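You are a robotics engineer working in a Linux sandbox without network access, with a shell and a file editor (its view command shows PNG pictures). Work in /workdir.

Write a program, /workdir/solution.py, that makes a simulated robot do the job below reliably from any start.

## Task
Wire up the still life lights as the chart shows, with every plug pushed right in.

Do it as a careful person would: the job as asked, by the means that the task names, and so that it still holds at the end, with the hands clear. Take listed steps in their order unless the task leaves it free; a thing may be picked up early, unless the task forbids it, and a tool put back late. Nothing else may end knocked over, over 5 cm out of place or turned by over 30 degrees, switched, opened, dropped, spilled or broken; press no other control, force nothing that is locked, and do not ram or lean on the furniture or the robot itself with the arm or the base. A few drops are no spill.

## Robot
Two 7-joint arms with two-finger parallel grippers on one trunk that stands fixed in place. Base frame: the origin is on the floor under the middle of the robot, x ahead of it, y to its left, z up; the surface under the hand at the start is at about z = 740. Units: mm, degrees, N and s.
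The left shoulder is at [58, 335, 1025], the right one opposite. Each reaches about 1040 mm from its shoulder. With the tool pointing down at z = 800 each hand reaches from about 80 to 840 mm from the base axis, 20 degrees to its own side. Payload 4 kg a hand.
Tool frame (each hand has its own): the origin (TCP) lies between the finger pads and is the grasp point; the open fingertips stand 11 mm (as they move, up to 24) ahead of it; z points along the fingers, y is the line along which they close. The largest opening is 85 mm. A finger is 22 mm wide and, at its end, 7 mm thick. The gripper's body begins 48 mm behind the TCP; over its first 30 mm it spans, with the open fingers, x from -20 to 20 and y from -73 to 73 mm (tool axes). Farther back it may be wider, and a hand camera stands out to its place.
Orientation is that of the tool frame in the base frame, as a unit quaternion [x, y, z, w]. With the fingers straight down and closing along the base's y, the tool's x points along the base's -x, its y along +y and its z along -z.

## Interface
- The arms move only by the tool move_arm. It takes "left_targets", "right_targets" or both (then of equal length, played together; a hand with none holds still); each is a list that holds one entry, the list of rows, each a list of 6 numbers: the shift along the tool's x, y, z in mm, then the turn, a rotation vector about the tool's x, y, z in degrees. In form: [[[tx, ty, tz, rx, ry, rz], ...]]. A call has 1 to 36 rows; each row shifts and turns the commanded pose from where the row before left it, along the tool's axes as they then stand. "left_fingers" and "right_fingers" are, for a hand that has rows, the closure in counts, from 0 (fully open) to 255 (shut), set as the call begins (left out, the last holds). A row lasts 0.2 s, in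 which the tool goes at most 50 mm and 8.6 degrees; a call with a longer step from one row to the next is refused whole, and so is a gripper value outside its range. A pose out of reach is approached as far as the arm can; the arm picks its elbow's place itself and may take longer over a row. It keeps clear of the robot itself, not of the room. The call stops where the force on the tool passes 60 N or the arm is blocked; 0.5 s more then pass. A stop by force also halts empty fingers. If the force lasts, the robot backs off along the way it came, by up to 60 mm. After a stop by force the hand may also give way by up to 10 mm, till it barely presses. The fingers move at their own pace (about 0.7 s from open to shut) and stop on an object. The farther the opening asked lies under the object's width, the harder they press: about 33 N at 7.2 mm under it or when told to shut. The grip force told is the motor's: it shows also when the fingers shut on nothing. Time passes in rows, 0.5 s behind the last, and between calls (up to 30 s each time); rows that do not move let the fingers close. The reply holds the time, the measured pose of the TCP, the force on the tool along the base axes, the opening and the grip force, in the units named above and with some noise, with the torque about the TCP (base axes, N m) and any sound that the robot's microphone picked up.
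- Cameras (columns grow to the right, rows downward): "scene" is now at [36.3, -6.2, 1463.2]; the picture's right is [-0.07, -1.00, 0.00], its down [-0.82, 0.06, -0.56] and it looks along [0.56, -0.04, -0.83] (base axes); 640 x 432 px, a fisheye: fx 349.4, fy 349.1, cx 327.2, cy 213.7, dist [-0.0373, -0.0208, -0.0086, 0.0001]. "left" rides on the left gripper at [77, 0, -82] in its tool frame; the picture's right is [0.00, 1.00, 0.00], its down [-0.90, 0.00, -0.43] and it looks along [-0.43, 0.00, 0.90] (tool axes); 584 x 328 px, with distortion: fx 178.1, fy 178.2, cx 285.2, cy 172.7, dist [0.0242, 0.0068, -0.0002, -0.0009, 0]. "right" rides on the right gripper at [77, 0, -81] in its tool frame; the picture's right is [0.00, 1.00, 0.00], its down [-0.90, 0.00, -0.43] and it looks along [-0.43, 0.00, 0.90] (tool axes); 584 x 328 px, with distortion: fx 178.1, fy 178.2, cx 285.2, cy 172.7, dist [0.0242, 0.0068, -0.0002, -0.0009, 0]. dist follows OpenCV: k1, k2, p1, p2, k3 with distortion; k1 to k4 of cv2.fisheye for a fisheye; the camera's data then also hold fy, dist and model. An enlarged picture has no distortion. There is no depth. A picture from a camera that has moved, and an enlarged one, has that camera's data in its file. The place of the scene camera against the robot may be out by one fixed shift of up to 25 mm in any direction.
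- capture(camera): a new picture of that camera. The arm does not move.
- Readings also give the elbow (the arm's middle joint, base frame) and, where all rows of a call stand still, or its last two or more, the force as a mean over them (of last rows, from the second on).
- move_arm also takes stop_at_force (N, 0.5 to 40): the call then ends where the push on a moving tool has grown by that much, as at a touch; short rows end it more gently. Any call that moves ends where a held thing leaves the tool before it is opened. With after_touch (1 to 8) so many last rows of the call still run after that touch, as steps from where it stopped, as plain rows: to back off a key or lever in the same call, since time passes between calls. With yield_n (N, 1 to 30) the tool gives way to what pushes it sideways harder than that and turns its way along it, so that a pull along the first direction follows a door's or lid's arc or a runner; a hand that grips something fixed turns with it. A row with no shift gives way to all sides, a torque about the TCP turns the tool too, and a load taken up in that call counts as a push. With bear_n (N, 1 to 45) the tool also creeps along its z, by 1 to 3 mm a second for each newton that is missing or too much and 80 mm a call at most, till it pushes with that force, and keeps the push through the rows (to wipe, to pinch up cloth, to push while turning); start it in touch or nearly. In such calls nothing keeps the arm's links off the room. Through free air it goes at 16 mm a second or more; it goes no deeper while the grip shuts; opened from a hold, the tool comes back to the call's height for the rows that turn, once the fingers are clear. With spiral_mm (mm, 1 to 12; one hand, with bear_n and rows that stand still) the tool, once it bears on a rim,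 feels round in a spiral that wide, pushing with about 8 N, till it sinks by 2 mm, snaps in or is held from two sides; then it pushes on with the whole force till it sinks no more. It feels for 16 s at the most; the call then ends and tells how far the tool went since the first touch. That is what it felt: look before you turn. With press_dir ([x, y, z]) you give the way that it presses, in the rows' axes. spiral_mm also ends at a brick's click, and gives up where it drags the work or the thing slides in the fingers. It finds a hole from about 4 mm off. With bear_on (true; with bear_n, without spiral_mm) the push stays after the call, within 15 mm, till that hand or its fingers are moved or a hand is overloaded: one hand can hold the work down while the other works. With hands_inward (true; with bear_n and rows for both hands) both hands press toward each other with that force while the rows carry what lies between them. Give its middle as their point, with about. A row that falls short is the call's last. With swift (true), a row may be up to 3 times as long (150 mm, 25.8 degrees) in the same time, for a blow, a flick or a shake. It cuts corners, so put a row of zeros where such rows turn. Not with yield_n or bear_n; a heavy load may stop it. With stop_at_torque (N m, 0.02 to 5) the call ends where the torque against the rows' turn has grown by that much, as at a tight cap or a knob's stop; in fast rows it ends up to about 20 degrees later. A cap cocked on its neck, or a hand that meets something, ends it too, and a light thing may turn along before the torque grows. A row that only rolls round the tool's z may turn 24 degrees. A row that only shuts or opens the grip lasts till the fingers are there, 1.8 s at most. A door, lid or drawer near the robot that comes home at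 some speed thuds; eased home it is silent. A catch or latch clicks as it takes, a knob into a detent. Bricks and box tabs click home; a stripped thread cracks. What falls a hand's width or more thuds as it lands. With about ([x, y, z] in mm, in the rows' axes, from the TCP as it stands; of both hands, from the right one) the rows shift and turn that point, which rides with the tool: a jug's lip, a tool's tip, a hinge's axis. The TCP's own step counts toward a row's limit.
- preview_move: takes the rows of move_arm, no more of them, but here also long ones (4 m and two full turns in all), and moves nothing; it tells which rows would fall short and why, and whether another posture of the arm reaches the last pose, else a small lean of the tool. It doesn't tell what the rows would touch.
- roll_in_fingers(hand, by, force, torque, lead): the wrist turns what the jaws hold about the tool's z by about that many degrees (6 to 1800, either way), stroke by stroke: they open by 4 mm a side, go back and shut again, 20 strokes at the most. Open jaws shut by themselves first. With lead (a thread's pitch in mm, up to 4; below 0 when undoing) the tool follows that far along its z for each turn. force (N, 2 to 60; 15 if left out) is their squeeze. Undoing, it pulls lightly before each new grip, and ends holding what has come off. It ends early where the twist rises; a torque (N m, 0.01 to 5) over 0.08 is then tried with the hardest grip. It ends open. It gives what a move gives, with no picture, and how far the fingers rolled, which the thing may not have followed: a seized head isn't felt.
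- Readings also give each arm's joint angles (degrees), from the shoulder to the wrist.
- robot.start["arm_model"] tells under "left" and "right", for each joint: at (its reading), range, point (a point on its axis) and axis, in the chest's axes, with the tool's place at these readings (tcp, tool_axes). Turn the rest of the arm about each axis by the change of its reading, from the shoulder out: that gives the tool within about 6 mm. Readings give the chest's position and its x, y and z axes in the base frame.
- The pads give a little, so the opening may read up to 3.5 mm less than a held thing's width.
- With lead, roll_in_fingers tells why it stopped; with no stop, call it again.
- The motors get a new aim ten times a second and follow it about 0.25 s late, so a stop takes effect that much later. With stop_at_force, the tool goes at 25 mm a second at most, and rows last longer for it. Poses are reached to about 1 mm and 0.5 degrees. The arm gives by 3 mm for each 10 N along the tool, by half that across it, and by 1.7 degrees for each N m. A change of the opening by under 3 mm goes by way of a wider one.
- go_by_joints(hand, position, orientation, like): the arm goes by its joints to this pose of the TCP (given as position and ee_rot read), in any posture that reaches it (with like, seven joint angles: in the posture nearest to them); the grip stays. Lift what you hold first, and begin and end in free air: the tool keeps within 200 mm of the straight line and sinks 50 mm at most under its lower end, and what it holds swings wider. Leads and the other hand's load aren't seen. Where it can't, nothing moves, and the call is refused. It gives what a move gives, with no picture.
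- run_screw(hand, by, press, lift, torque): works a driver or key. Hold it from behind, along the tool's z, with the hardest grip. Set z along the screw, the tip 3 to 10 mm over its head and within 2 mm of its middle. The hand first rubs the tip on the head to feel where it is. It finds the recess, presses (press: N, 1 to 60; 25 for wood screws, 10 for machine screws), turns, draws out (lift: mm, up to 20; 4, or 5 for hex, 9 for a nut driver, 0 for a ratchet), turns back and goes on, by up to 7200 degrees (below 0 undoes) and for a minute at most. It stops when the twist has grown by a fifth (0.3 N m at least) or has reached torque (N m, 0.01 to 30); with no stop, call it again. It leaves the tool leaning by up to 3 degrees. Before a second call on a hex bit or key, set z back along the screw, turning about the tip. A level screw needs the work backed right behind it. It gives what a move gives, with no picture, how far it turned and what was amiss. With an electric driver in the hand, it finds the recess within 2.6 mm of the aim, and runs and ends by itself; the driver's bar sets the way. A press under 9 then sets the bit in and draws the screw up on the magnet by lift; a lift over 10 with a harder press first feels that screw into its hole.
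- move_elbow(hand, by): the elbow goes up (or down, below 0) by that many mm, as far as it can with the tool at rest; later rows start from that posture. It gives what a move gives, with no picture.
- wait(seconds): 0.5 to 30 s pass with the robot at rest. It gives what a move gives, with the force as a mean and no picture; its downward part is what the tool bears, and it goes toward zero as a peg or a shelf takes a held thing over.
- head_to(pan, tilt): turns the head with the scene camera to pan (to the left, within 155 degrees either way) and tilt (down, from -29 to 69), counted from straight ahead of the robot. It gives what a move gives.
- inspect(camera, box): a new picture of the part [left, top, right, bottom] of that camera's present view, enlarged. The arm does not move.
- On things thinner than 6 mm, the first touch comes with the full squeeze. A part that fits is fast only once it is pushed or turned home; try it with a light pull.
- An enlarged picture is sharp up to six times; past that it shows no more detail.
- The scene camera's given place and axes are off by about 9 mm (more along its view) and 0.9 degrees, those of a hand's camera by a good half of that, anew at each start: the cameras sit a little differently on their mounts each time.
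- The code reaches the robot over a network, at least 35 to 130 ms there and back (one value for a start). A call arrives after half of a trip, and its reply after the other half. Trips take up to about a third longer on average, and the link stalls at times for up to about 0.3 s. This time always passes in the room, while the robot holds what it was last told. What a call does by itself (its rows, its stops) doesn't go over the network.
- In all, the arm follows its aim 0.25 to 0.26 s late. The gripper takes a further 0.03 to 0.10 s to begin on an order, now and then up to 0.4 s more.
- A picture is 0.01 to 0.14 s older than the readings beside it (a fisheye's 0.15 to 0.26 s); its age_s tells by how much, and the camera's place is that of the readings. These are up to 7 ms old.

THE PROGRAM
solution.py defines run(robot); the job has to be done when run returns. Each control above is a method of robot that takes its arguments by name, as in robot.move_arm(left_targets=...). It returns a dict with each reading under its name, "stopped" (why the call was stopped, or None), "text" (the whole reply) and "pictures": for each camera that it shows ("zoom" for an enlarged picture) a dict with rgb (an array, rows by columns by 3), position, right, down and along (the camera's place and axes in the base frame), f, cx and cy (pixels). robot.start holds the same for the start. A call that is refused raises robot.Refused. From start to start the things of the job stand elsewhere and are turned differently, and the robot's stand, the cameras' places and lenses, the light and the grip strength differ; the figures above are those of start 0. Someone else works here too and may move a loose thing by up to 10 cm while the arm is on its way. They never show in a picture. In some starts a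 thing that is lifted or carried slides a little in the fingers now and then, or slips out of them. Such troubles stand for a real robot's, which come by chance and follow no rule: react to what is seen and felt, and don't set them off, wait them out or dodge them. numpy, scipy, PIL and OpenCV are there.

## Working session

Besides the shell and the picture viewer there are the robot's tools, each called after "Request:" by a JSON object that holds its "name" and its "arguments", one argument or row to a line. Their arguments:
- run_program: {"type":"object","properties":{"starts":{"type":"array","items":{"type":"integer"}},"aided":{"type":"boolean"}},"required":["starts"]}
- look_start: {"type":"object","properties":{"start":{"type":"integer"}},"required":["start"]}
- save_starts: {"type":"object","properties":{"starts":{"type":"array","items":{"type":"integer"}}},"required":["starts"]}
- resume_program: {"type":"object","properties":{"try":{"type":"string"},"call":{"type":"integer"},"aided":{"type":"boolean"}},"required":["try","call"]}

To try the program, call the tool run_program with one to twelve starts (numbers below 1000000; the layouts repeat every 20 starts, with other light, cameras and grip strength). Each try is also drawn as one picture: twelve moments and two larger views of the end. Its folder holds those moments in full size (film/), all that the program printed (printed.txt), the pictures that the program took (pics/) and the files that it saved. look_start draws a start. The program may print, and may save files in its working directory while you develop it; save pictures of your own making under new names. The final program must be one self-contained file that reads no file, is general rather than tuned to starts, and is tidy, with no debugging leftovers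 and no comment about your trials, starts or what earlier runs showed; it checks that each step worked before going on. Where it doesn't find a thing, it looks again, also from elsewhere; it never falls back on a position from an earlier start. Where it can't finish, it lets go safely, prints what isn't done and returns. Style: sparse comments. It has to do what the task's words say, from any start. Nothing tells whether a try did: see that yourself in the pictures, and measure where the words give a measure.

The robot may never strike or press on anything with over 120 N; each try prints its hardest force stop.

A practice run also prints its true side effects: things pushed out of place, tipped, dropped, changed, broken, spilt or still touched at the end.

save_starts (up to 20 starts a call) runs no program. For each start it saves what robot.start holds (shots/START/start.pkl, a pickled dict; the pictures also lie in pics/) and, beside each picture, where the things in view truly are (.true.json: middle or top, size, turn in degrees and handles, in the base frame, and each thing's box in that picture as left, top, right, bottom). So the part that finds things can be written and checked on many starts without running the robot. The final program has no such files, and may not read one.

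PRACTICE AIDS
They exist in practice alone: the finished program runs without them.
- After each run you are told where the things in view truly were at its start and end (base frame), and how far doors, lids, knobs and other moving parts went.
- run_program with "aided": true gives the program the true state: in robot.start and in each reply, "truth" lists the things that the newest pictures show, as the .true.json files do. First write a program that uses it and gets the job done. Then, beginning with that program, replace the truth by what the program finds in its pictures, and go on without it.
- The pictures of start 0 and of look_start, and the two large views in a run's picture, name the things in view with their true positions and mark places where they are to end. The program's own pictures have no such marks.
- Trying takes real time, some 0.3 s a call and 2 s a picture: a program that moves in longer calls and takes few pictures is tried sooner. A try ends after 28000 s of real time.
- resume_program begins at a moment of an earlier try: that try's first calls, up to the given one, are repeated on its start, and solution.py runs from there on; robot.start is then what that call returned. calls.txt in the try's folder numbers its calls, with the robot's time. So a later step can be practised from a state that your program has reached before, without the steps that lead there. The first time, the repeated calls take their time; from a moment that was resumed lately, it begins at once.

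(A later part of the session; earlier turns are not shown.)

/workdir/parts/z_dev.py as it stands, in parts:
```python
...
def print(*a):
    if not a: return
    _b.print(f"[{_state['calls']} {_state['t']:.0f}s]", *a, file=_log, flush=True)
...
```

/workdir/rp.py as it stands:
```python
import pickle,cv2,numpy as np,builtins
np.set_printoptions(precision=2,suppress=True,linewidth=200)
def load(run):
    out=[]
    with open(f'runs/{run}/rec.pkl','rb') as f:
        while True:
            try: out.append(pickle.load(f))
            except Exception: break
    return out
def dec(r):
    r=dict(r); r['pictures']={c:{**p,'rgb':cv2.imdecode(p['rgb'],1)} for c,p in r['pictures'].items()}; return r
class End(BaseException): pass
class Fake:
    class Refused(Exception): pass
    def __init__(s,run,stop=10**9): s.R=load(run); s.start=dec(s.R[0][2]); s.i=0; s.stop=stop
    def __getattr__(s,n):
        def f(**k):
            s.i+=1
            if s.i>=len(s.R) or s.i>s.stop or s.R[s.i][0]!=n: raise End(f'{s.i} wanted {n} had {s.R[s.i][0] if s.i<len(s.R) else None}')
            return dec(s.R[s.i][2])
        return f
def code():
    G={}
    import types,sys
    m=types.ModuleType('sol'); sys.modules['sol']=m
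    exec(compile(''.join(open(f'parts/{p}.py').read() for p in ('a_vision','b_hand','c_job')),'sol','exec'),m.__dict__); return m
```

Request:
{"name": "run_program", "arguments": {
  "starts": [200,201,202,203,204,205,206,207,208,209]
}}

```text
start 200: the program ran to its end; ended at 650 s after 390 calls; force stops 0; side effects: none; picture: runs/026_start200/film.png
truly, at the start (base frame, mm): green lead middle [513.0, 130.0, 742.0]; green plug middle [584.0, 215.0, 746.0], turned -54.0 degrees; green plug middle [613.0, 173.0, 746.0], turned -48.0 degrees; white lead middle [497.0, 35.0, 744.0]; white plug middle [609.0, 33.0, 746.0], turned -100.0 degrees; white plug middle [595.0, -14.0, 746.0], turned -106.0 degrees; black lead middle [488.0, -138.0, 742.0]; black plug middle [570.0, -65.0, 746.0], turned -61.0 degrees; black plug middle [594.0, -108.0, 746.0], turned -61.0 degrees; yellow lead middle [425.0, -266.0, 740.0]; yellow plug middle [528.0, -230.0, 746.0], turned -84.0 degrees; yellow plug middle [534.0, -277.0, 746.0], turned -84.0 degrees; blue spotlight middle [750.0, -184.0, 807.0], turned -90.0 degrees; red spotlight middle [732.0, 307.0, 807.0], turned -89.0 degrees; battery pack middle [735.0, 190.0, 782.0], turned -90.0 degrees; cream spotlight middle [749.0, -290.0, 807.0], turned -90.0 degrees
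truly, at the end (base frame, mm): green lead middle [567.0, -154.0, 754.0]; green plug middle [660.0, -22.0, 779.0], turned -94.0 degrees; green plug middle [671.0, -289.0, 780.0], turned -91.0 degrees; white lead middle [560.0, -155.0, 773.0]; white plug middle [672.0, -180.0, 780.0], turned 89.0 degrees; white plug middle [656.0, -71.0, 780.0], turned -95.0 degrees; black lead middle [588.0, 155.0, 764.0]; black plug middle [669.0, 78.0, 780.0], turned -96.0 degrees; black plug middle [670.0, 190.0, 780.0], turned -89.0 degrees; yellow lead middle [571.0, 190.0, 769.0]; yellow plug middle [665.0, 28.0, 779.0], turned -96.0 degrees; yellow plug middle [656.0, 312.0, 780.0], turned 91.0 degrees
8 of 8 plugs are in.

start 201: the program ran to its end; ended at 684 s after 393 calls; force stops 0; side effects: none; picture: runs/026_start201/film.png
truly, at the start (base frame, mm): green lead middle [415.0, 307.0, 742.0]; green plug middle [513.0, 358.0, 746.0], turned -75.0 degrees; green plug middle [525.0, 310.0, 746.0], turned -75.0 degrees; white lead middle [435.0, 129.0, 742.0]; white plug middle [531.0, 181.0, 746.0], turned -74.0 degrees; white plug middle [545.0, 133.0, 746.0], turned -74.0 degrees; black lead middle [455.0, -105.0, 742.0]; black plug middle [559.0, -72.0, 746.0], turned -85.0 degrees; black plug middle [564.0, -122.0, 746.0], turned -84.0 degrees; yellow lead middle [386.0, -188.0, 741.0]; yellow plug middle [489.0, -135.0, 746.0], turned -71.0 degrees; yellow plug middle [494.0, -189.0, 746.0], turned -78.0 degrees; cream spotlight middle [698.0, -230.0, 807.0], turned -93.0 degrees; blue spotlight middle [698.0, -119.0, 807.0], turned -88.0 degrees; lamp dimmer middle [685.0, 50.0, 777.0], turned -90.0 degrees; battery pack middle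 [672.0, 230.0, 782.0], turned -99.0 degrees
truly, at the end (base frame, mm): green lead middle [519.0, -97.0, 759.0]; green plug middle [622.0, 25.0, 780.0], turned -90.0 degrees; green plug middle [619.0, -226.0, 781.0], turned -93.0 degrees; white lead middle [514.0, -71.0, 755.0]; white plug middle [620.0, -25.0, 779.0], turned -90.0 degrees; white plug middle [620.0, -117.0, 780.0], turned -88.0 degrees; black lead middle [513.0, 215.0, 772.0]; black plug middle [622.0, 125.0, 780.0], turned -90.0 degrees; black plug middle [610.0, 240.0, 780.0], turned 80.0 degrees; yellow lead middle [531.0, 234.0, 782.0]; yellow plug middle [620.0, 75.0, 780.0], turned -90.0 degrees; yellow plug middle [620.0, 356.0, 780.0], turned 89.0 degrees
8 of 8 plugs are in.

start 202: the program ran to its end; ended at 686 s after 397 calls; force stops 0; side effects: none; picture: runs/026_start202/film.png
truly, at the start (base frame, mm): green lead middle [430.0, 171.0, 742.0]; green plug middle [526.0, 223.0, 746.0], turned -75.0 degrees; green plug middle [540.0, 175.0, 746.0], turned -75.0 degrees; white lead middle [437.0, 4.0, 744.0]; white plug middle [548.0, -3.0, 746.0], turned -109.0 degrees; white plug middle [532.0, -49.0, 747.0], turned -108.0 degrees; black lead middle [452.0, -83.0, 742.0]; black plug middle [560.0, -104.0, 746.0], turned -114.0 degrees; black plug middle [539.0, -150.0, 746.0], turned -114.0 degrees; yellow lead middle [409.0, -251.0, 742.0]; yellow plug middle [519.0, -252.0, 746.0], turned -104.0 degrees; yellow plug middle [507.0, -301.0, 746.0], turned -104.0 degrees; battery pack middle [685.0, 140.0, 782.0], turned -90.0 degrees; red spotlight middle [683.0, 251.0, 807.0], turned -88.0 degrees; blue spotlight middle [700.0, -234.0, 807.0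], turned -90.0 degrees; lamp dimmer middle [677.0, -58.0, 777.0], turned -95.0 degrees
truly, at the end (base frame, mm): green lead middle [517.0, -208.0, 755.0]; green plug middle [612.0, -78.0, 780.0], turned -94.0 degrees; green plug middle [622.0, -339.0, 780.0], turned -91.0 degrees; white lead middle [513.0, -213.0, 774.0]; white plug middle [621.0, -229.0, 780.0], turned 90.0 degrees; white plug middle [608.0, -128.0, 780.0], turned -95.0 degrees; black lead middle [543.0, 108.0, 765.0]; black plug middle [621.0, 22.0, 780.0], turned -95.0 degrees; black plug middle [622.0, 140.0, 780.0], turned -90.0 degrees; yellow lead middle [521.0, 131.0, 772.0]; yellow plug middle [616.0, -28.0, 780.0], turned -95.0 degrees; yellow plug middle [608.0, 255.0, 780.0], turned 94.0 degrees
8 of 8 plugs are in.

start 203: the program ran to its end; ended at 634 s after 376 calls; force stops 0; side effects: none; picture: runs/026_start203/film.png
truly, at the start (base frame, mm): green lead middle [381.0, 323.0, 742.0]; green plug middle [473.0, 382.0, 746.0], turned -71.0 degrees; green plug middle [490.0, 335.0, 746.0], turned -71.0 degrees; white lead middle [372.0, 125.0, 742.0]; white plug middle [480.0, 105.0, 746.0], turned -113.0 degrees; white plug middle [460.0, 59.0, 746.0], turned -113.0 degrees; black lead middle [362.0, -89.0, 743.0]; black plug middle [464.0, -43.0, 746.0], turned -78.0 degrees; black plug middle [473.0, -96.0, 746.0], turned -79.0 degrees; yellow lead middle [365.0, -211.0, 743.0]; yellow plug middle [473.0, -192.0, 746.0], turned -95.0 degrees; yellow plug middle [472.0, -246.0, 746.0], turned -95.0 degrees; battery pack middle [585.0, 240.0, 782.0], turned -90.0 degrees; red spotlight middle [591.0, 359.0, 807.0], turned -88.0 degrees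; blue spotlight middle [600.0, -127.0, 807.0], turned -89.0 degrees; lamp dimmer middle [585.0, 50.0, 777.0], turned -90.0 degrees
truly, at the end (base frame, mm): green lead middle [421.0, -107.0, 759.0]; green plug middle [521.0, 25.0, 780.0], turned -89.0 degrees; green plug middle [521.0, -240.0, 780.0], turned -89.0 degrees; white lead middle [414.0, -71.0, 756.0]; white plug middle [521.0, -25.0, 780.0], turned -90.0 degrees; white plug middle [521.0, -123.0, 780.0], turned -91.0 degrees; black lead middle [424.0, 215.0, 781.0]; black plug middle [522.0, 125.0, 780.0], turned -90.0 degrees; black plug middle [521.0, 240.0, 781.0], turned 92.0 degrees; yellow lead middle [422.0, 222.0, 756.0]; yellow plug middle [516.0, 364.0, 780.0], turned -88.0 degrees; yellow plug middle [521.0, 75.0, 780.0], turned -91.0 degrees
8 of 8 plugs are in.

start 204: the program ran to its end; ended at 681 s after 395 calls; force stops 0; side effects: none; picture: runs/026_start204/film.png
truly, at the start (base frame, mm): green lead middle [440.0, 275.0, 742.0]; green plug middle [548.0, 252.0, 746.0], turned -115.0 degrees; green plug middle [526.0, 207.0, 746.0], turned -115.0 degrees; white lead middle [447.0, 45.0, 743.0]; white plug middle [521.0, 126.0, 746.0], turned -55.0 degrees; white plug middle [550.0, 85.0, 746.0], turned -56.0 degrees; black lead middle [460.0, -75.0, 743.0]; black plug middle [568.0, -100.0, 746.0], turned -117.0 degrees; black plug middle [546.0, -144.0, 746.0], turned -116.0 degrees; yellow lead middle [433.0, -184.0, 744.0]; yellow plug middle [539.0, -214.0, 746.0], turned -118.0 degrees; yellow plug middle [517.0, -257.0, 746.0], turned -118.0 degrees; cream spotlight middle [696.0, -289.0, 807.0], turned -90.0 degrees; blue spotlight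 middle [700.0, -184.0, 807.0], turned -90.0 degrees; battery pack middle [676.0, 179.0, 782.0], turned -89.0 degrees; lamp dimmer middle [677.0, 2.0, 777.0], turned -88.0 degrees
truly, at the end (base frame, mm): green lead middle [522.0, -179.0, 770.0]; green plug middle [617.0, -288.0, 780.0], turned 89.0 degrees; green plug middle [615.0, -26.0, 780.0], turned -87.0 degrees; white lead middle [511.0, -129.0, 758.0]; white plug middle [616.0, -75.0, 780.0], turned -88.0 degrees; white plug middle [622.0, -180.0, 780.0], turned -89.0 degrees; black lead middle [503.0, 125.0, 757.0]; black plug middle [612.0, 178.0, 780.0], turned -90.0 degrees; black plug middle [610.0, 75.0, 780.0], turned -89.0 degrees; yellow lead middle [527.0, 186.0, 770.0]; yellow plug middle [612.0, 25.0, 780.0], turned -89.0 degrees; yellow plug middle [621.0, 310.0, 780.0], turned 89.0 degrees
8 of 8 plugs are in.

start 205: the program ran to its end; ended at 718 s after 415 calls; force stops 0; side effects: none; picture: runs/026_start205/film.png
truly, at the start (base frame, mm): green lead middle [361.0, 335.0, 742.0]; green plug middle [471.0, 328.0, 746.0], turned -106.0 degrees; green plug middle [457.0, 280.0, 746.0], turned -106.0 degrees; white lead middle [340.0, 85.0, 742.0]; white plug middle [450.0, 87.0, 746.0], turned -102.0 degrees; white plug middle [439.0, 39.0, 746.0], turned -102.0 degrees; black lead middle [322.0, -93.0, 742.0]; black plug middle [410.0, -26.0, 746.0], turned -66.0 degrees; black plug middle [430.0, -72.0, 746.0], turned -66.0 degrees; yellow lead middle [306.0, -243.0, 742.0]; yellow plug middle [400.0, -187.0, 746.0], turned -73.0 degrees; yellow plug middle [415.0, -234.0, 746.0], turned -73.0 degrees; blue spotlight middle [599.0, -127.0,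 807.0], turned -91.0 degrees; cream spotlight middle [599.0, -240.0, 807.0], turned -90.0 degrees; lamp dimmer middle [572.0, 51.0, 777.0], turned -84.0 degrees; battery pack middle [567.0, 236.0, 782.0], turned -96.0 degrees
truly, at the end (base frame, mm): green lead middle [424.0, -137.0, 768.0]; green plug middle [521.0, -240.0, 780.0], turned 91.0 degrees; green plug middle [511.0, 20.0, 780.0], turned -83.0 degrees; white lead middle [410.0, -78.0, 757.0]; white plug middle [516.0, -30.0, 780.0], turned -84.0 degrees; white plug middle [520.0, -122.0, 780.0], turned -91.0 degrees; black lead middle [397.0, 204.0, 773.0]; black plug middle [501.0, 119.0, 780.0], turned -85.0 degrees; black plug middle [504.0, 243.0, 780.0], turned 84.0 degrees; yellow lead middle [426.0, 230.0, 773.0]; yellow plug middle [507.0, 70.0, 780.0], turned -84.0 degrees; yellow plug middle [521.0, 360.0, 780.0], turned 91.0 degrees
Looking again: the right hand was stopped on its way.
8 of 8 plugs are in.

start 206: the program ran to its end; ended at 743 s after 447 calls; force stops 0; side effects: none; picture: runs/026_start206/film.png
truly, at the start (base frame, mm): green lead middle [464.0, 260.0, 742.0]; green plug middle [556.0, 320.0, 746.0], turned -70.0 degrees; green plug middle [573.0, 273.0, 746.0], turned -70.0 degrees; white lead middle [480.0, 98.0, 742.0]; white plug middle [587.0, 124.0, 746.0], turned -90.0 degrees; white plug middle [587.0, 74.0, 746.0], turned -90.0 degrees; black lead middle [499.0, -102.0, 743.0]; black plug middle [582.0, -29.0, 746.0], turned -64.0 degrees; black plug middle [604.0, -74.0, 746.0], turned -63.0 degrees; yellow lead middle [488.0, -224.0, 743.0]; yellow plug middle [599.0, -218.0, 746.0], turned -98.0 degrees; yellow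 plug middle [589.0, -267.0, 746.0], turned -101.0 degrees; blue spotlight middle [749.0, -128.0, 807.0], turned -87.0 degrees; cream spotlight middle [749.0, -240.0, 807.0], turned -90.0 degrees; battery pack middle [719.0, 231.0, 782.0], turned -84.0 degrees; lamp dimmer middle [735.0, 50.0, 777.0], turned -90.0 degrees
truly, at the end (base frame, mm): green lead middle [572.0, -110.0, 757.0]; green plug middle [672.0, 24.0, 779.0], turned -89.0 degrees; green plug middle [671.0, -240.0, 780.0], turned -89.0 degrees; white lead middle [565.0, -81.0, 755.0]; white plug middle [672.0, -25.0, 780.0], turned -90.0 degrees; white plug middle [671.0, -127.0, 780.0], turned -87.0 degrees; black lead middle [556.0, 182.0, 776.0]; black plug middle [671.0, 125.0, 780.0], turned -89.0 degrees; black plug middle [656.0, 224.0, 780.0], turned 97.0 degrees; yellow lead middle [583.0, 235.0, 777.0]; yellow plug middle [672.0, 75.0, 780.0], turned -90.0 degrees; yellow plug middle [671.0, 360.0, 780.0], turned 90.0 degrees
Looking again: the green plug did not snap into 2.
8 of 8 plugs are in.

start 207: the program ran to its end; ended at 645 s after 368 calls; force stops 0; side effects: none; picture: runs/026_start207/film.png
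truly, at the start (base frame, mm): green lead middle [430.0, 265.0, 742.0]; green plug middle [525.0, 321.0, 746.0], turned -73.0 degrees; green plug middle [540.0, 273.0, 746.0], turned -73.0 degrees; white lead middle [375.0, 76.0, 744.0]; white plug middle [471.0, 130.0, 746.0], turned -74.0 degrees; white plug middle [484.0, 82.0, 746.0], turned -74.0 degrees; black lead middle [356.0, -47.0, 743.0]; black plug middle [464.0, -33.0, 746.0], turned -97.0 degrees; black plug middle [462.0, -84.0, 747.0], turned -99.0 degrees; yellow lead middle [375.0, -129.0, 743.0]; yellow plug middle [477.0, -173.0, 746.0], turned -125.0 degrees; yellow plug middle [447.0, -214.0, 746.0], turned -127.0 degrees; cream spotlight middle [649.0, -290.0, 807.0], turned -90.0 degrees; blue spotlight middle [649.0, -183.0, 807.0], turned -89.0 degrees; battery pack middle [617.0, 181.0, 782.0], turned -83.0 degrees; red spotlight middle [644.0, 304.0, 807.0], turned -89.0 degrees
truly, at the end (base frame, mm): green lead middle [465.0, -156.0, 763.0]; green plug middle [565.0, -24.0, 780.0], turned -91.0 degrees; green plug middle [572.0, -290.0, 780.0], turned -90.0 degrees; white lead middle [477.0, -173.0, 773.0]; white plug middle [570.0, -180.0, 780.0], turned 92.0 degrees; white plug middle [563.0, -74.0, 780.0], turned -91.0 degrees; black lead middle [465.0, 161.0, 782.0]; black plug middle [567.0, 76.0, 780.0], turned -91.0 degrees; black plug middle [554.0, 173.0, 780.0], turned 98.0 degrees; yellow lead middle [471.0, 174.0, 756.0]; yellow plug middle [570.0, 309.0, 780.0], turned -89.0 degrees; yellow plug middle [567.0, 26.0, 780.0], turned -92.0 degrees
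8 of 8 plugs are in.

start 208: the program ran to its end; ended at 669 s after 384 calls; force stops 0; side effects: none; picture: runs/026_start208/film.png
truly, at the start (base frame, mm): green lead middle [247.0, 162.0, 732.0]; green plug middle [339.0, 211.0, 746.0], turned -69.0 degrees; green plug middle [365.0, 159.0, 746.0], turned -88.0 degrees; white lead middle [357.0, 123.0, 742.0]; white plug middle [468.0, 108.0, 746.0], turned -110.0 degrees; white plug middle [450.0, 62.0, 746.0], turned -115.0 degrees; black lead middle [308.0, -87.0, 742.0]; black plug middle [418.0, -91.0, 746.0], turned -105.0 degrees; black plug middle [405.0, -139.0, 746.0], turned -105.0 degrees; yellow lead middle [361.0, -251.0, 742.0]; yellow plug middle [468.0, -223.0, 746.0], turned -89.0 degrees; yellow plug middle [469.0, -273.0, 746.0], turned -89.0 degrees; battery pack middle [566.0, 135.0, 782.0], turned -87.0 degrees; red spotlight middle [596.0, 253.0, 807.0], turned -90.0 degrees; cream spotlight middle [599.0, -340.0, 807.0], turned -90.0 degrees; blue spotlight middle [600.0, -234.0, 807.0], turned -90.0 degrees
truly, at the end (base frame, mm): green lead middle [412.0, -207.0, 758.0]; green plug middle [499.0, -69.0, 780.0], turned -91.0 degrees; green plug middle [520.0, -340.0, 780.0], turned -89.0 degrees; white lead middle [402.0, -177.0, 755.0]; white plug middle [498.0, -119.0, 780.0], turned -92.0 degrees; white plug middle [520.0, -230.0, 780.0], turned -90.0 degrees; black lead middle [419.0, 100.0, 764.0]; black plug middle [504.0, 31.0, 780.0], turned -92.0 degrees; black plug middle [503.0, 132.0, 780.0], turned -87.0 degrees; yellow lead middle [422.0, 144.0, 771.0]; yellow plug middle [502.0, -19.0, 780.0], turned -92.0 degrees; yellow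 plug middle [521.0, 261.0, 780.0], turned 89.0 degrees
8 of 8 plugs are in.

start 209: the program ran to its end; ended at 630 s after 366 calls; force stops 0; side effects: none; picture: runs/026_start209/film.png
truly, at the start (base frame, mm): green lead middle [436.0, 103.0, 742.0]; green plug middle [535.0, 150.0, 746.0], turned -77.0 degrees; green plug middle [546.0, 101.0, 746.0], turned -77.0 degrees; white lead middle [382.0, 21.0, 744.0]; white plug middle [477.0, 88.0, 746.0], turned -72.0 degrees; white plug middle [485.0, 29.0, 746.0], turned -68.0 degrees; black lead middle [399.0, -120.0, 744.0]; black plug middle [509.0, -145.0, 746.0], turned -110.0 degrees; black plug middle [483.0, -188.0, 746.0], turned -118.0 degrees; yellow lead middle [292.0, -276.0, 731.0]; yellow plug middle [393.0, -236.0, 746.0], turned -82.0 degrees; yellow plug middle [400.0, -283.0, 747.0], turned -81.0 degrees; battery pack middle [635.0, 140.0, 782.0], turned -90.0 degrees; red spotlight middle [644.0, 259.0, 807.0], turned -85.0 degrees; cream spotlight middle [649.0, -340.0, 807.0], turned -90.0 degrees; blue spotlight middle [650.0, -234.0, 807.0], turned -90.0 degrees
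truly, at the end (base frame, mm): green lead middle [460.0, -215.0, 755.0]; green plug middle [552.0, -81.0, 780.0], turned -91.0 degrees; green plug middle [571.0, -340.0, 780.0], turned -90.0 degrees; white lead middle [468.0, -224.0, 774.0]; white plug middle [572.0, -230.0, 780.0], turned 91.0 degrees; white plug middle [550.0, -131.0, 780.0], turned -91.0 degrees; black lead middle [455.0, 99.0, 775.0]; black plug middle [553.0, 20.0, 780.0], turned -91.0 degrees; black plug middle [571.0, 140.0, 780.0], turned 90.0 degrees; yellow lead middle [473.0, 134.0, 776.0]; yellow plug middle [552.0, -30.0, 780.0], turned -92.0 degrees; yellow plug middle [568.0, 259.0, 780.0], turned 96.0 degrees
8 of 8 plugs are in.
```

```bash
cd /workdir && ls runs/026_start205 runs/026_start205/film; ls runs/026_start205/pics | wc -l; grep -n -i -E "stop|heard|thud" runs/026_start205/calls.txt | head -40; head -5 runs/026_start205/calls.txt; ls shots | head -30
```

```text
runs/026_start205:
calls.txt
film
film.png
pics
printed.txt
solution.py

runs/026_start205/film:
00_0s.png
01_18s.png
02_60s.png
03_82s.png
04_117s.png
05_172s.png
06_219s.png
07_308s.png
08_385s.png
09_481s.png
10_664s.png
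11_718s.png
216
1 0.1 s capture
2 0.1 s capture
3 5.2 s go_by_joints
4 9.8 s go_by_joints
5 11.1 s head_to
0
1
10
11
12
13
14
15
16
17
18
19
2
3
4
5
6
7
8
9
```

View /workdir/runs/026_start205/film.png

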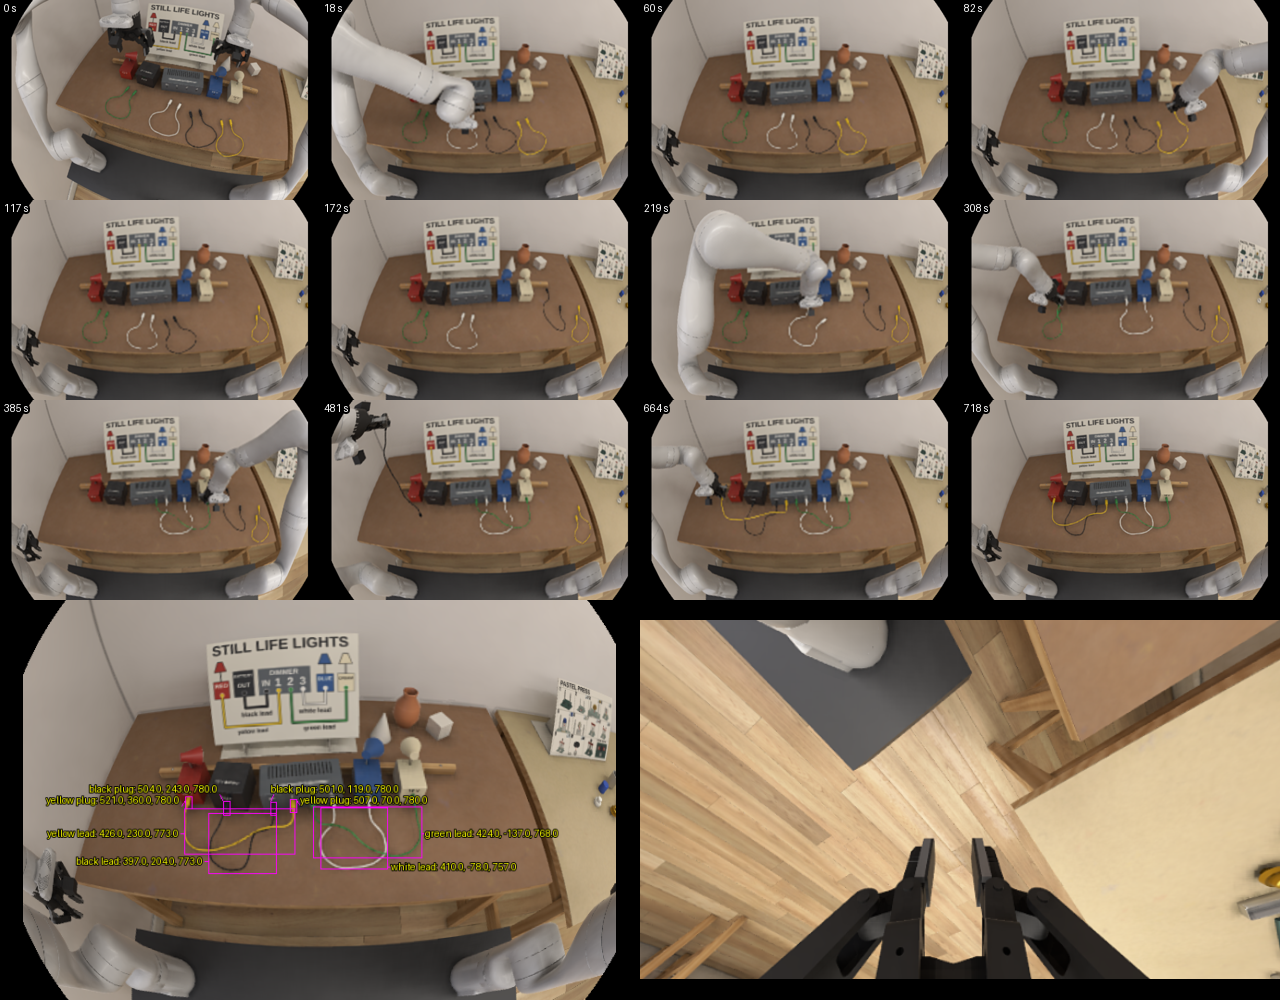

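```bash
cd /workdir && cat runs/026_start205/printed.txt; awk '{printf "%s:%s:%s  ", $1,$2,substr($4,1,4)} NR%12==0{print ""}' runs/026_start205/calls.txt | sed -n 5,26p; ls runs/026_start205/pics | sed -n 40,120p | tr '\n' ' '; ls shots/5 shots/5/pics; python - <<'EOF'
import json,glob
for f in glob.glob('/workdir/shots/5/pics/*true.json'):
    T=json.load(open(f)); print(f, [ (t['name'],t.get('centre'),t.get('yaw')) for t in T if 'plug' not in t['name'] and 'lead' not in t['name']] if isinstance(T,list) else T.keys())
EOF
```

```text
Looking again: the right hand was stopped on its way.
8 of 8 plugs are in.
49:74.1:move  50:75.5:move  51:76.5:move  52:77.7:move  53:82.2:move  54:87.0:move  55:87.1:prev  56:91.3:move  57:95.3:move  58:101.9:move  59:105.0:move  60:106.5:move  
61:109.5:move  62:110.5:move  63:111.8:move  64:114.2:move  65:116.9:go_b  66:117.0:insp  67:117.1:insp  68:117.2:insp  69:118.2:prev  70:124.2:move  71:124.3:insp  72:126.1:move  
73:126.2:insp  74:127.3:move  75:129.7:move  76:131.7:move  77:132.9:move  78:134.1:move  79:138.5:move  80:143.5:move  81:143.6:prev  82:147.7:move  83:151.7:move  84:158.3:move  
85:161.5:move  86:162.9:move  87:165.6:move  88:166.6:move  89:167.8:move  90:169.8:move  91:172.3:go_b  92:172.4:insp  93:172.5:insp  94:172.6:insp  95:173.4:prev  96:173.4:prev  
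97:173.9:prev  98:178.7:move  99:178.8:insp  100:180.6:move  101:180.7:insp  102:182.0:move  103:184.2:move  104:186.2:move  105:187.2:move  106:188.4:move  107:192.8:move  108:197.5:move  
109:197.6:prev  110:201.8:move  111:205.4:move  112:211.6:move  113:214.6:move  114:214.6:insp  115:215.8:move  116:219.0:move  117:219.0:insp  118:220.8:move  119:222.2:move  120:224.6:move  
121:226.0:move  122:227.0:move  123:230.8:move  124:235.0:go_b  125:235.0:insp  126:235.1:insp  127:235.2:insp  128:236.2:prev  129:236.3:prev  130:236.4:prev  131:242.1:move  132:242.2:insp  
133:243.9:move  134:244.0:insp  135:245.2:move  136:247.5:move  137:249.5:move  138:250.5:move  139:251.7:move  140:256.1:move  141:259.1:move  142:259.2:insp  143:260.4:move  144:263.6:move  
145:265.0:move  146:266.4:move  147:266.5:insp  148:268.3:move  149:269.6:move  150:271.0:move  151:272.4:move  152:273.8:move  153:276.2:move  154:277.6:move  155:278.6:move  156:281.1:move  
157:284.3:go_b  158:284.4:insp  159:284.5:insp  160:284.6:insp  161:285.3:prev  162:285.4:prev  163:285.8:prev  164:290.8:move  165:290.8:insp  166:292.6:move  167:292.7:insp  168:293.9:move  
169:296.1:move  170:297.5:move  171:299.5:move  172:301.1:move  173:302.3:move  174:303.5:move  175:308.0:move  176:312.7:move  177:312.8:prev  178:317.0:move  179:322.1:move  180:328.3:move  
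181:331.7:move  182:331.8:insp  183:332.9:move  184:336.1:move  185:337.5:move  186:337.6:insp  187:339.4:move  188:340.7:move  189:343.1:move  190:344.3:move  191:345.7:move  192:346.7:move  
193:349.5:move  194:351.8:go_b  195:351.9:insp  196:352.0:insp  197:352.1:insp  198:352.9:prev  199:352.9:prev  200:353.1:prev  201:358.3:move  202:358.4:insp  203:360.1:move  204:360.2:insp  
205:361.4:move  206:363.6:move  207:365.6:move  208:366.8:move  209:368.0:move  210:372.4:move  211:376.0:move  212:376.1:insp  213:377.3:move  214:380.4:move  215:380.5:insp  216:382.3:move  
217:383.7:move  218:385.1:move  219:387.5:move  220:388.9:move  221:389.9:move  222:392.7:move  223:395.7:go_b  224:395.8:insp  225:395.9:insp  226:395.9:insp  227:396.7:prev  228:396.8:prev  
229:397.2:prev  230:402.0:move  231:402.1:insp  232:403.9:move  233:403.9:insp  234:405.3:move  235:407.5:move  236:408.9:move  237:410.9:move  238:411.9:move  239:413.0:move  240:417.5:move  
241:422.1:move  242:422.2:prev  243:426.4:move  244:432.5:move  245:435.8:move  246:436.8:move  247:437.6:move  248:441.9:move  249:444.8:go_b  250:444.9:insp  251:444.9:insp  252:445.0:insp  
253:445.7:prev  254:445.8:prev  255:446.2:prev  256:451.5:move  257:451.5:insp  258:453.3:move  259:453.4:insp  260:454.5:move  261:456.7:move  262:458.1:move  263:460.1:move  264:461.1:move  
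265:462.3:move  266:466.8:move  267:474.0:move  268:474.1:prev  269:478.3:move  270:481.2:move  271:487.4:move  272:491.0:move  273:491.1:insp  274:492.2:move  275:495.4:move  276:496.8:move  
277:496.9:insp  278:498.7:move  279:500.1:move  280:502.5:move  281:503.6:move  282:505.0:move  283:506.2:move  284:509.3:move  285:513.5:go_b  286:513.6:insp  287:513.8:insp  288:513.9:insp  
289:514.7:prev  290:514.8:prev  291:515.0:prev  292:518.8:move  293:518.9:insp  294:520.6:move  295:520.7:insp  296:521.8:move  297:524.0:move  298:526.0:move  299:527.0:move  300:528.2:move  
301:532.7:move  302:535.0:move  303:535.1:insp  304:536.4:move  305:539.6:move  306:541.0:move  307:541.0:insp  308:542.8:move  309:544.2:move  310:545.6:move  311:547.0:move  312:549.4:move  
035_zoom.png 038_zoom.json 038_zoom.png 040_zoom.json 040_zoom.png 042_zoom.json 042_zoom.png 046_zoom.json 046_zoom.png 047_zoom.json 047_zoom.png 048_zoom.json 048_zoom.png 053_zoom.json 053_zoom.png 055_zoom.json 055_zoom.png 083_zoom.json 083_zoom.png 084_zoom.json 084_zoom.png 085_zoom.json 085_zoom.png 089_zoom.json 089_zoom.png 091_zoom.json 091_zoom.png 115_zoom.json 115_zoom.png 116_zoom.json 116_zoom.png 117_zoom.json 117_zoom.png 122_zoom.json 122_zoom.png 124_zoom.json 124_zoom.png 140_zoom.json 140_zoom.png 144_zoom.json 144_zoom.png 153_zoom.json 153_zoom.png 154_zoom.json 154_zoom.png 155_zoom.json 155_zoom.png 160_zoom.json 160_zoom.png 163_zoom.json 163_zoom.png 172_zoom.json 172_zoom.png 177_zoom.json 177_zoom.png 189_zoom.json 189_zoom.png 190_zoom.json 190_zoom.png 191_zoom.json 191_zoom.png 197_zoom.json 197_zoom.png 199_zoom.json 199_zoom.png 216_zoom.json 216_zoom.png 220_zoom.json 220_zoom.png 230_zoom.json 230_zoom.png 231_zoom.json 231_zoom.png 232_zoom.json 232_zoom.png 237_zoom.json 237_zoom.png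 239_zoom.json 239_zoom.png 248_zoom.json 248_zoom.png shots/5:
pics
start.pkl

shots/5/pics:
000_left.json
000_left.png
000_left.true.json
000_right.json
000_right.png
000_right.true.json
000_scene.json
000_scene.png
000_scene.true.json
/workdir/shots/5/pics/000_scene.true.json dict_keys(['time_s', 'things'])
/workdir/shots/5/pics/000_right.true.json dict_keys(['time_s', 'things'])
/workdir/shots/5/pics/000_left.true.json dict_keys(['time_s', 'things'])
```

```bash
cd /workdir && python - <<'EOF'
import json,glob,cv2,numpy as np
fs=sorted(glob.glob('runs/026_start205/pics/*_zoom.json'))
print(json.load(open(fs[0])).keys())
calls=[l.split() for l in open('runs/026_start205/calls.txt') if 'inspect' in l]
print(len(fs),len(calls))
sel=[(f,c) for f,c in zip(fs,calls) if 224<=int(c[0])<=260]
ims=[]
for f,c in sel:
    im=cv2.resize(cv2.imread(f[:-5]+'.png'),(480,320)); cv2.putText(im,c[0],(5,20),0,0.7,(0,255,255),2); ims.append(im)
while len(ims)%3: ims.append(ims[0]*0)
cv2.imwrite('tmp/a.png',np.vstack([np.hstack(ims[i:i+3]) for i in range(0,len(ims),3)]))
EOF
```

```text
dict_keys(['position', 'right', 'down', 'along', 'f', 'cx', 'cy', 'age_s'])
102 102
```

View /workdir/tmp/a.png

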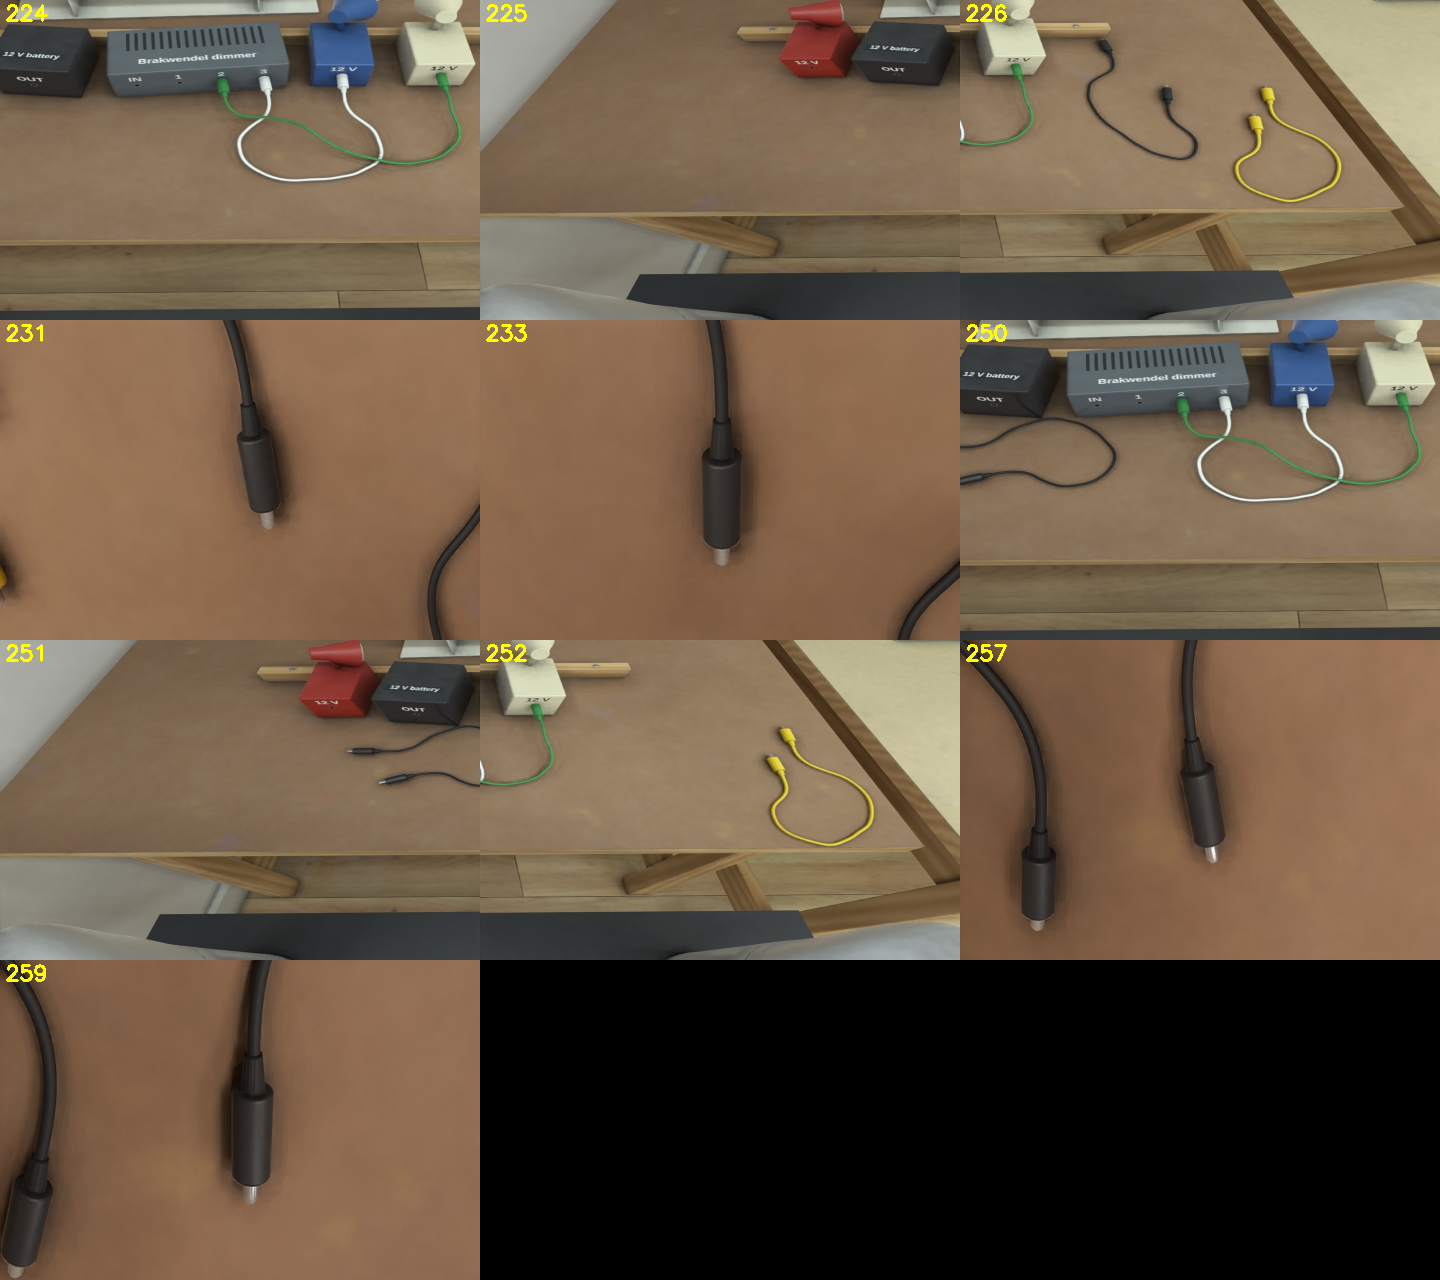

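```bash
cd /workdir && python - <<'EOF'
import json,glob,cv2,numpy as np
fs=sorted(glob.glob('runs/026_start201/pics/*_zoom.png'),key=lambda f:int(f.split('/')[-1].split('_')[0]))[-14:]
ims=[]
for f in fs:
    j=json.load(open(f[:-4]+'.json'))
    if j['position'][2]>1300: continue
    im=cv2.imread(f); print(f,im.shape,np.round(j['position']))
    h,w=im.shape[:2]; im=cv2.resize(im,(720,int(720*h/w))); ims.append(im)
while len(ims)%2: ims.append(ims[0]*0)
cv2.imwrite('tmp/a.png',np.vstack([np.hstack(ims[i:i+2]) for i in range(0,len(ims),2)]))
EOF
grep -h -E "push|snap" runs/025_start81/log.txt; python chk.py 023
```

```text
runs/026_start201/pics/419_zoom.png (327, 584, 3) [496. 379. 967.]
runs/026_start201/pics/421_zoom.png (327, 584, 3) [490. 285. 968.]
runs/026_start201/pics/423_zoom.png (327, 584, 3) [495. 148. 968.]
runs/026_start201/pics/425_zoom.png (327, 584, 3) [496.  98. 967.]
runs/026_start201/pics/427_zoom.png (327, 584, 3) [496.   4. 965.]
runs/026_start201/pics/434_zoom.png (327, 584, 3) [ 493. -243.  966.]
runs/026_start201/pics/436_zoom.png (327, 584, 3) [ 498. -141.  967.]
runs/026_start201/pics/439_zoom.png (327, 584, 3) [497. -47. 966.]
[121 215s]     > heard: snap
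[121 215s]   push [-0.7  0.5 -0.3] force [-7.2  2.9  1.5]
[179 306s]     > heard: snap
[179 306s]   push [-0.8 -0.1  0.2] force [-7.1 -0.4  3. ]
[239 410s]     > heard: snap
[239 410s]   push [-0.7 -0.1 -0. ] force [-6.9  2.   4.7]
[292 495s]   push [-1.2  1.1  1.7] force [-6.8  0.2  4.6]
[293 496s]     > heard: snap
[293 496s]   push [0.7 0.6 1.3] force [-8.   1.5  2.9]
[328 561s]   push [-3.2  0.5  1.1] force [-10.2  -1.6   2.3]
[329 562s]     > heard: snap
[329 562s]   push [0.5 0.5 0.8] force [-7.3 -0.6  2.1]
[387 653s]     > heard: snap
[387 653s]   push [-0.4  0.5  0.3] force [-6.6  2.5  2. ]
[421 717s]     > heard: snap
[421 717s]   push [-0.4  0.9 -0.2] force [-7.4 -3.5  3.5]
[476 806s]   push [-2.3  0.6 -0.1] force [-7.1  1.5  1.1]
[477 807s]     > heard: snap
[477 807s]   push [-0.2  0.7  0. ] force [-9.8  1.6  3. ]
023_start117 RE -3.0 1 0.4 OU 1.0 IN 0.8 2 1.0 CR -1.0 3 1.7 BL 0.0 | moved 0 wiring chart, turned 0 wiring chart
023_start137 RE -3.0 1 1.5 OU 0.0 IN -0.2 2 0.1 CR 0.0 3 0.7 BL 2.0 | moved 1 lamp dimmer, turned 0 wiring chart
023_start81 RE -3.0 1 0.0 OU -0.2 IN 2.0 2 1.0 CR 1.1 3 1.0 BL -0.1 | moved 1 blue spotlight, turned 0 wiring chart
023_start82 RE -3.2 1 0.5 OU 1.0 IN 0.8 2 0.1 CR -1.0 3 -0.3 BL 2.0 | moved 1 lamp dimmer, turned 0 wiring chart
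023_start87 RE -3.3 1 2.5 OU 0.5 IN 0.3 2 1.6 CR 1.0 3 1.7 BL 1.0 | moved 1 red spotlight, turned 1 red spotlight
023_start88 RE -3.0 1 1.9 OU 0.1 IN 0.7 2 0.1 CR -1.0 3 0.4 BL 1.0 | moved 2 lamp dimmer, turned 0 wiring chart
023_start89 RE -3.2 1 1.4 OU 0.0 IN 1.3 2 0.6 CR 0.0 3 1.7 BL 1.0 | moved 0 wiring chart, turned 0 wiring chart
023_start90 RE -3.1 1 0.9 OU 0.0 IN 0.7 2 0.1 CR 0.0 3 0.4 BL 1.0 | moved 0 wiring chart, turned 0 wiring chart
023_start93 RE -3.1 1 1.0 OU 0.0 IN 2.0 2 1.0 CR -1.0 3 1.0 BL 0.0 | moved 1 lamp dimmer, turned 0 wiring chart
023_start95 RE -3.0 1 0.4 OU 2.0 IN 0.1 2 0.8 CR -1.0 3 1.2 BL 2.0 | moved 1 blue spotlight, turned 0 wiring chart
023_start96 RE -2.9 1 1.0 OU 0.6 IN 1.0 2 1.0 CR 1.0 3 1.0 BL -0.6 | moved 1 lamp dimmer, turned 1 red spotlight
023_start97 RE -4.0 1 1.5 OU 1.0 IN 0.8 2 0.0 CR -1.0 3 -0.3 BL 1.0 | moved 1 blue spotlight, turned 0 wiring chart
```

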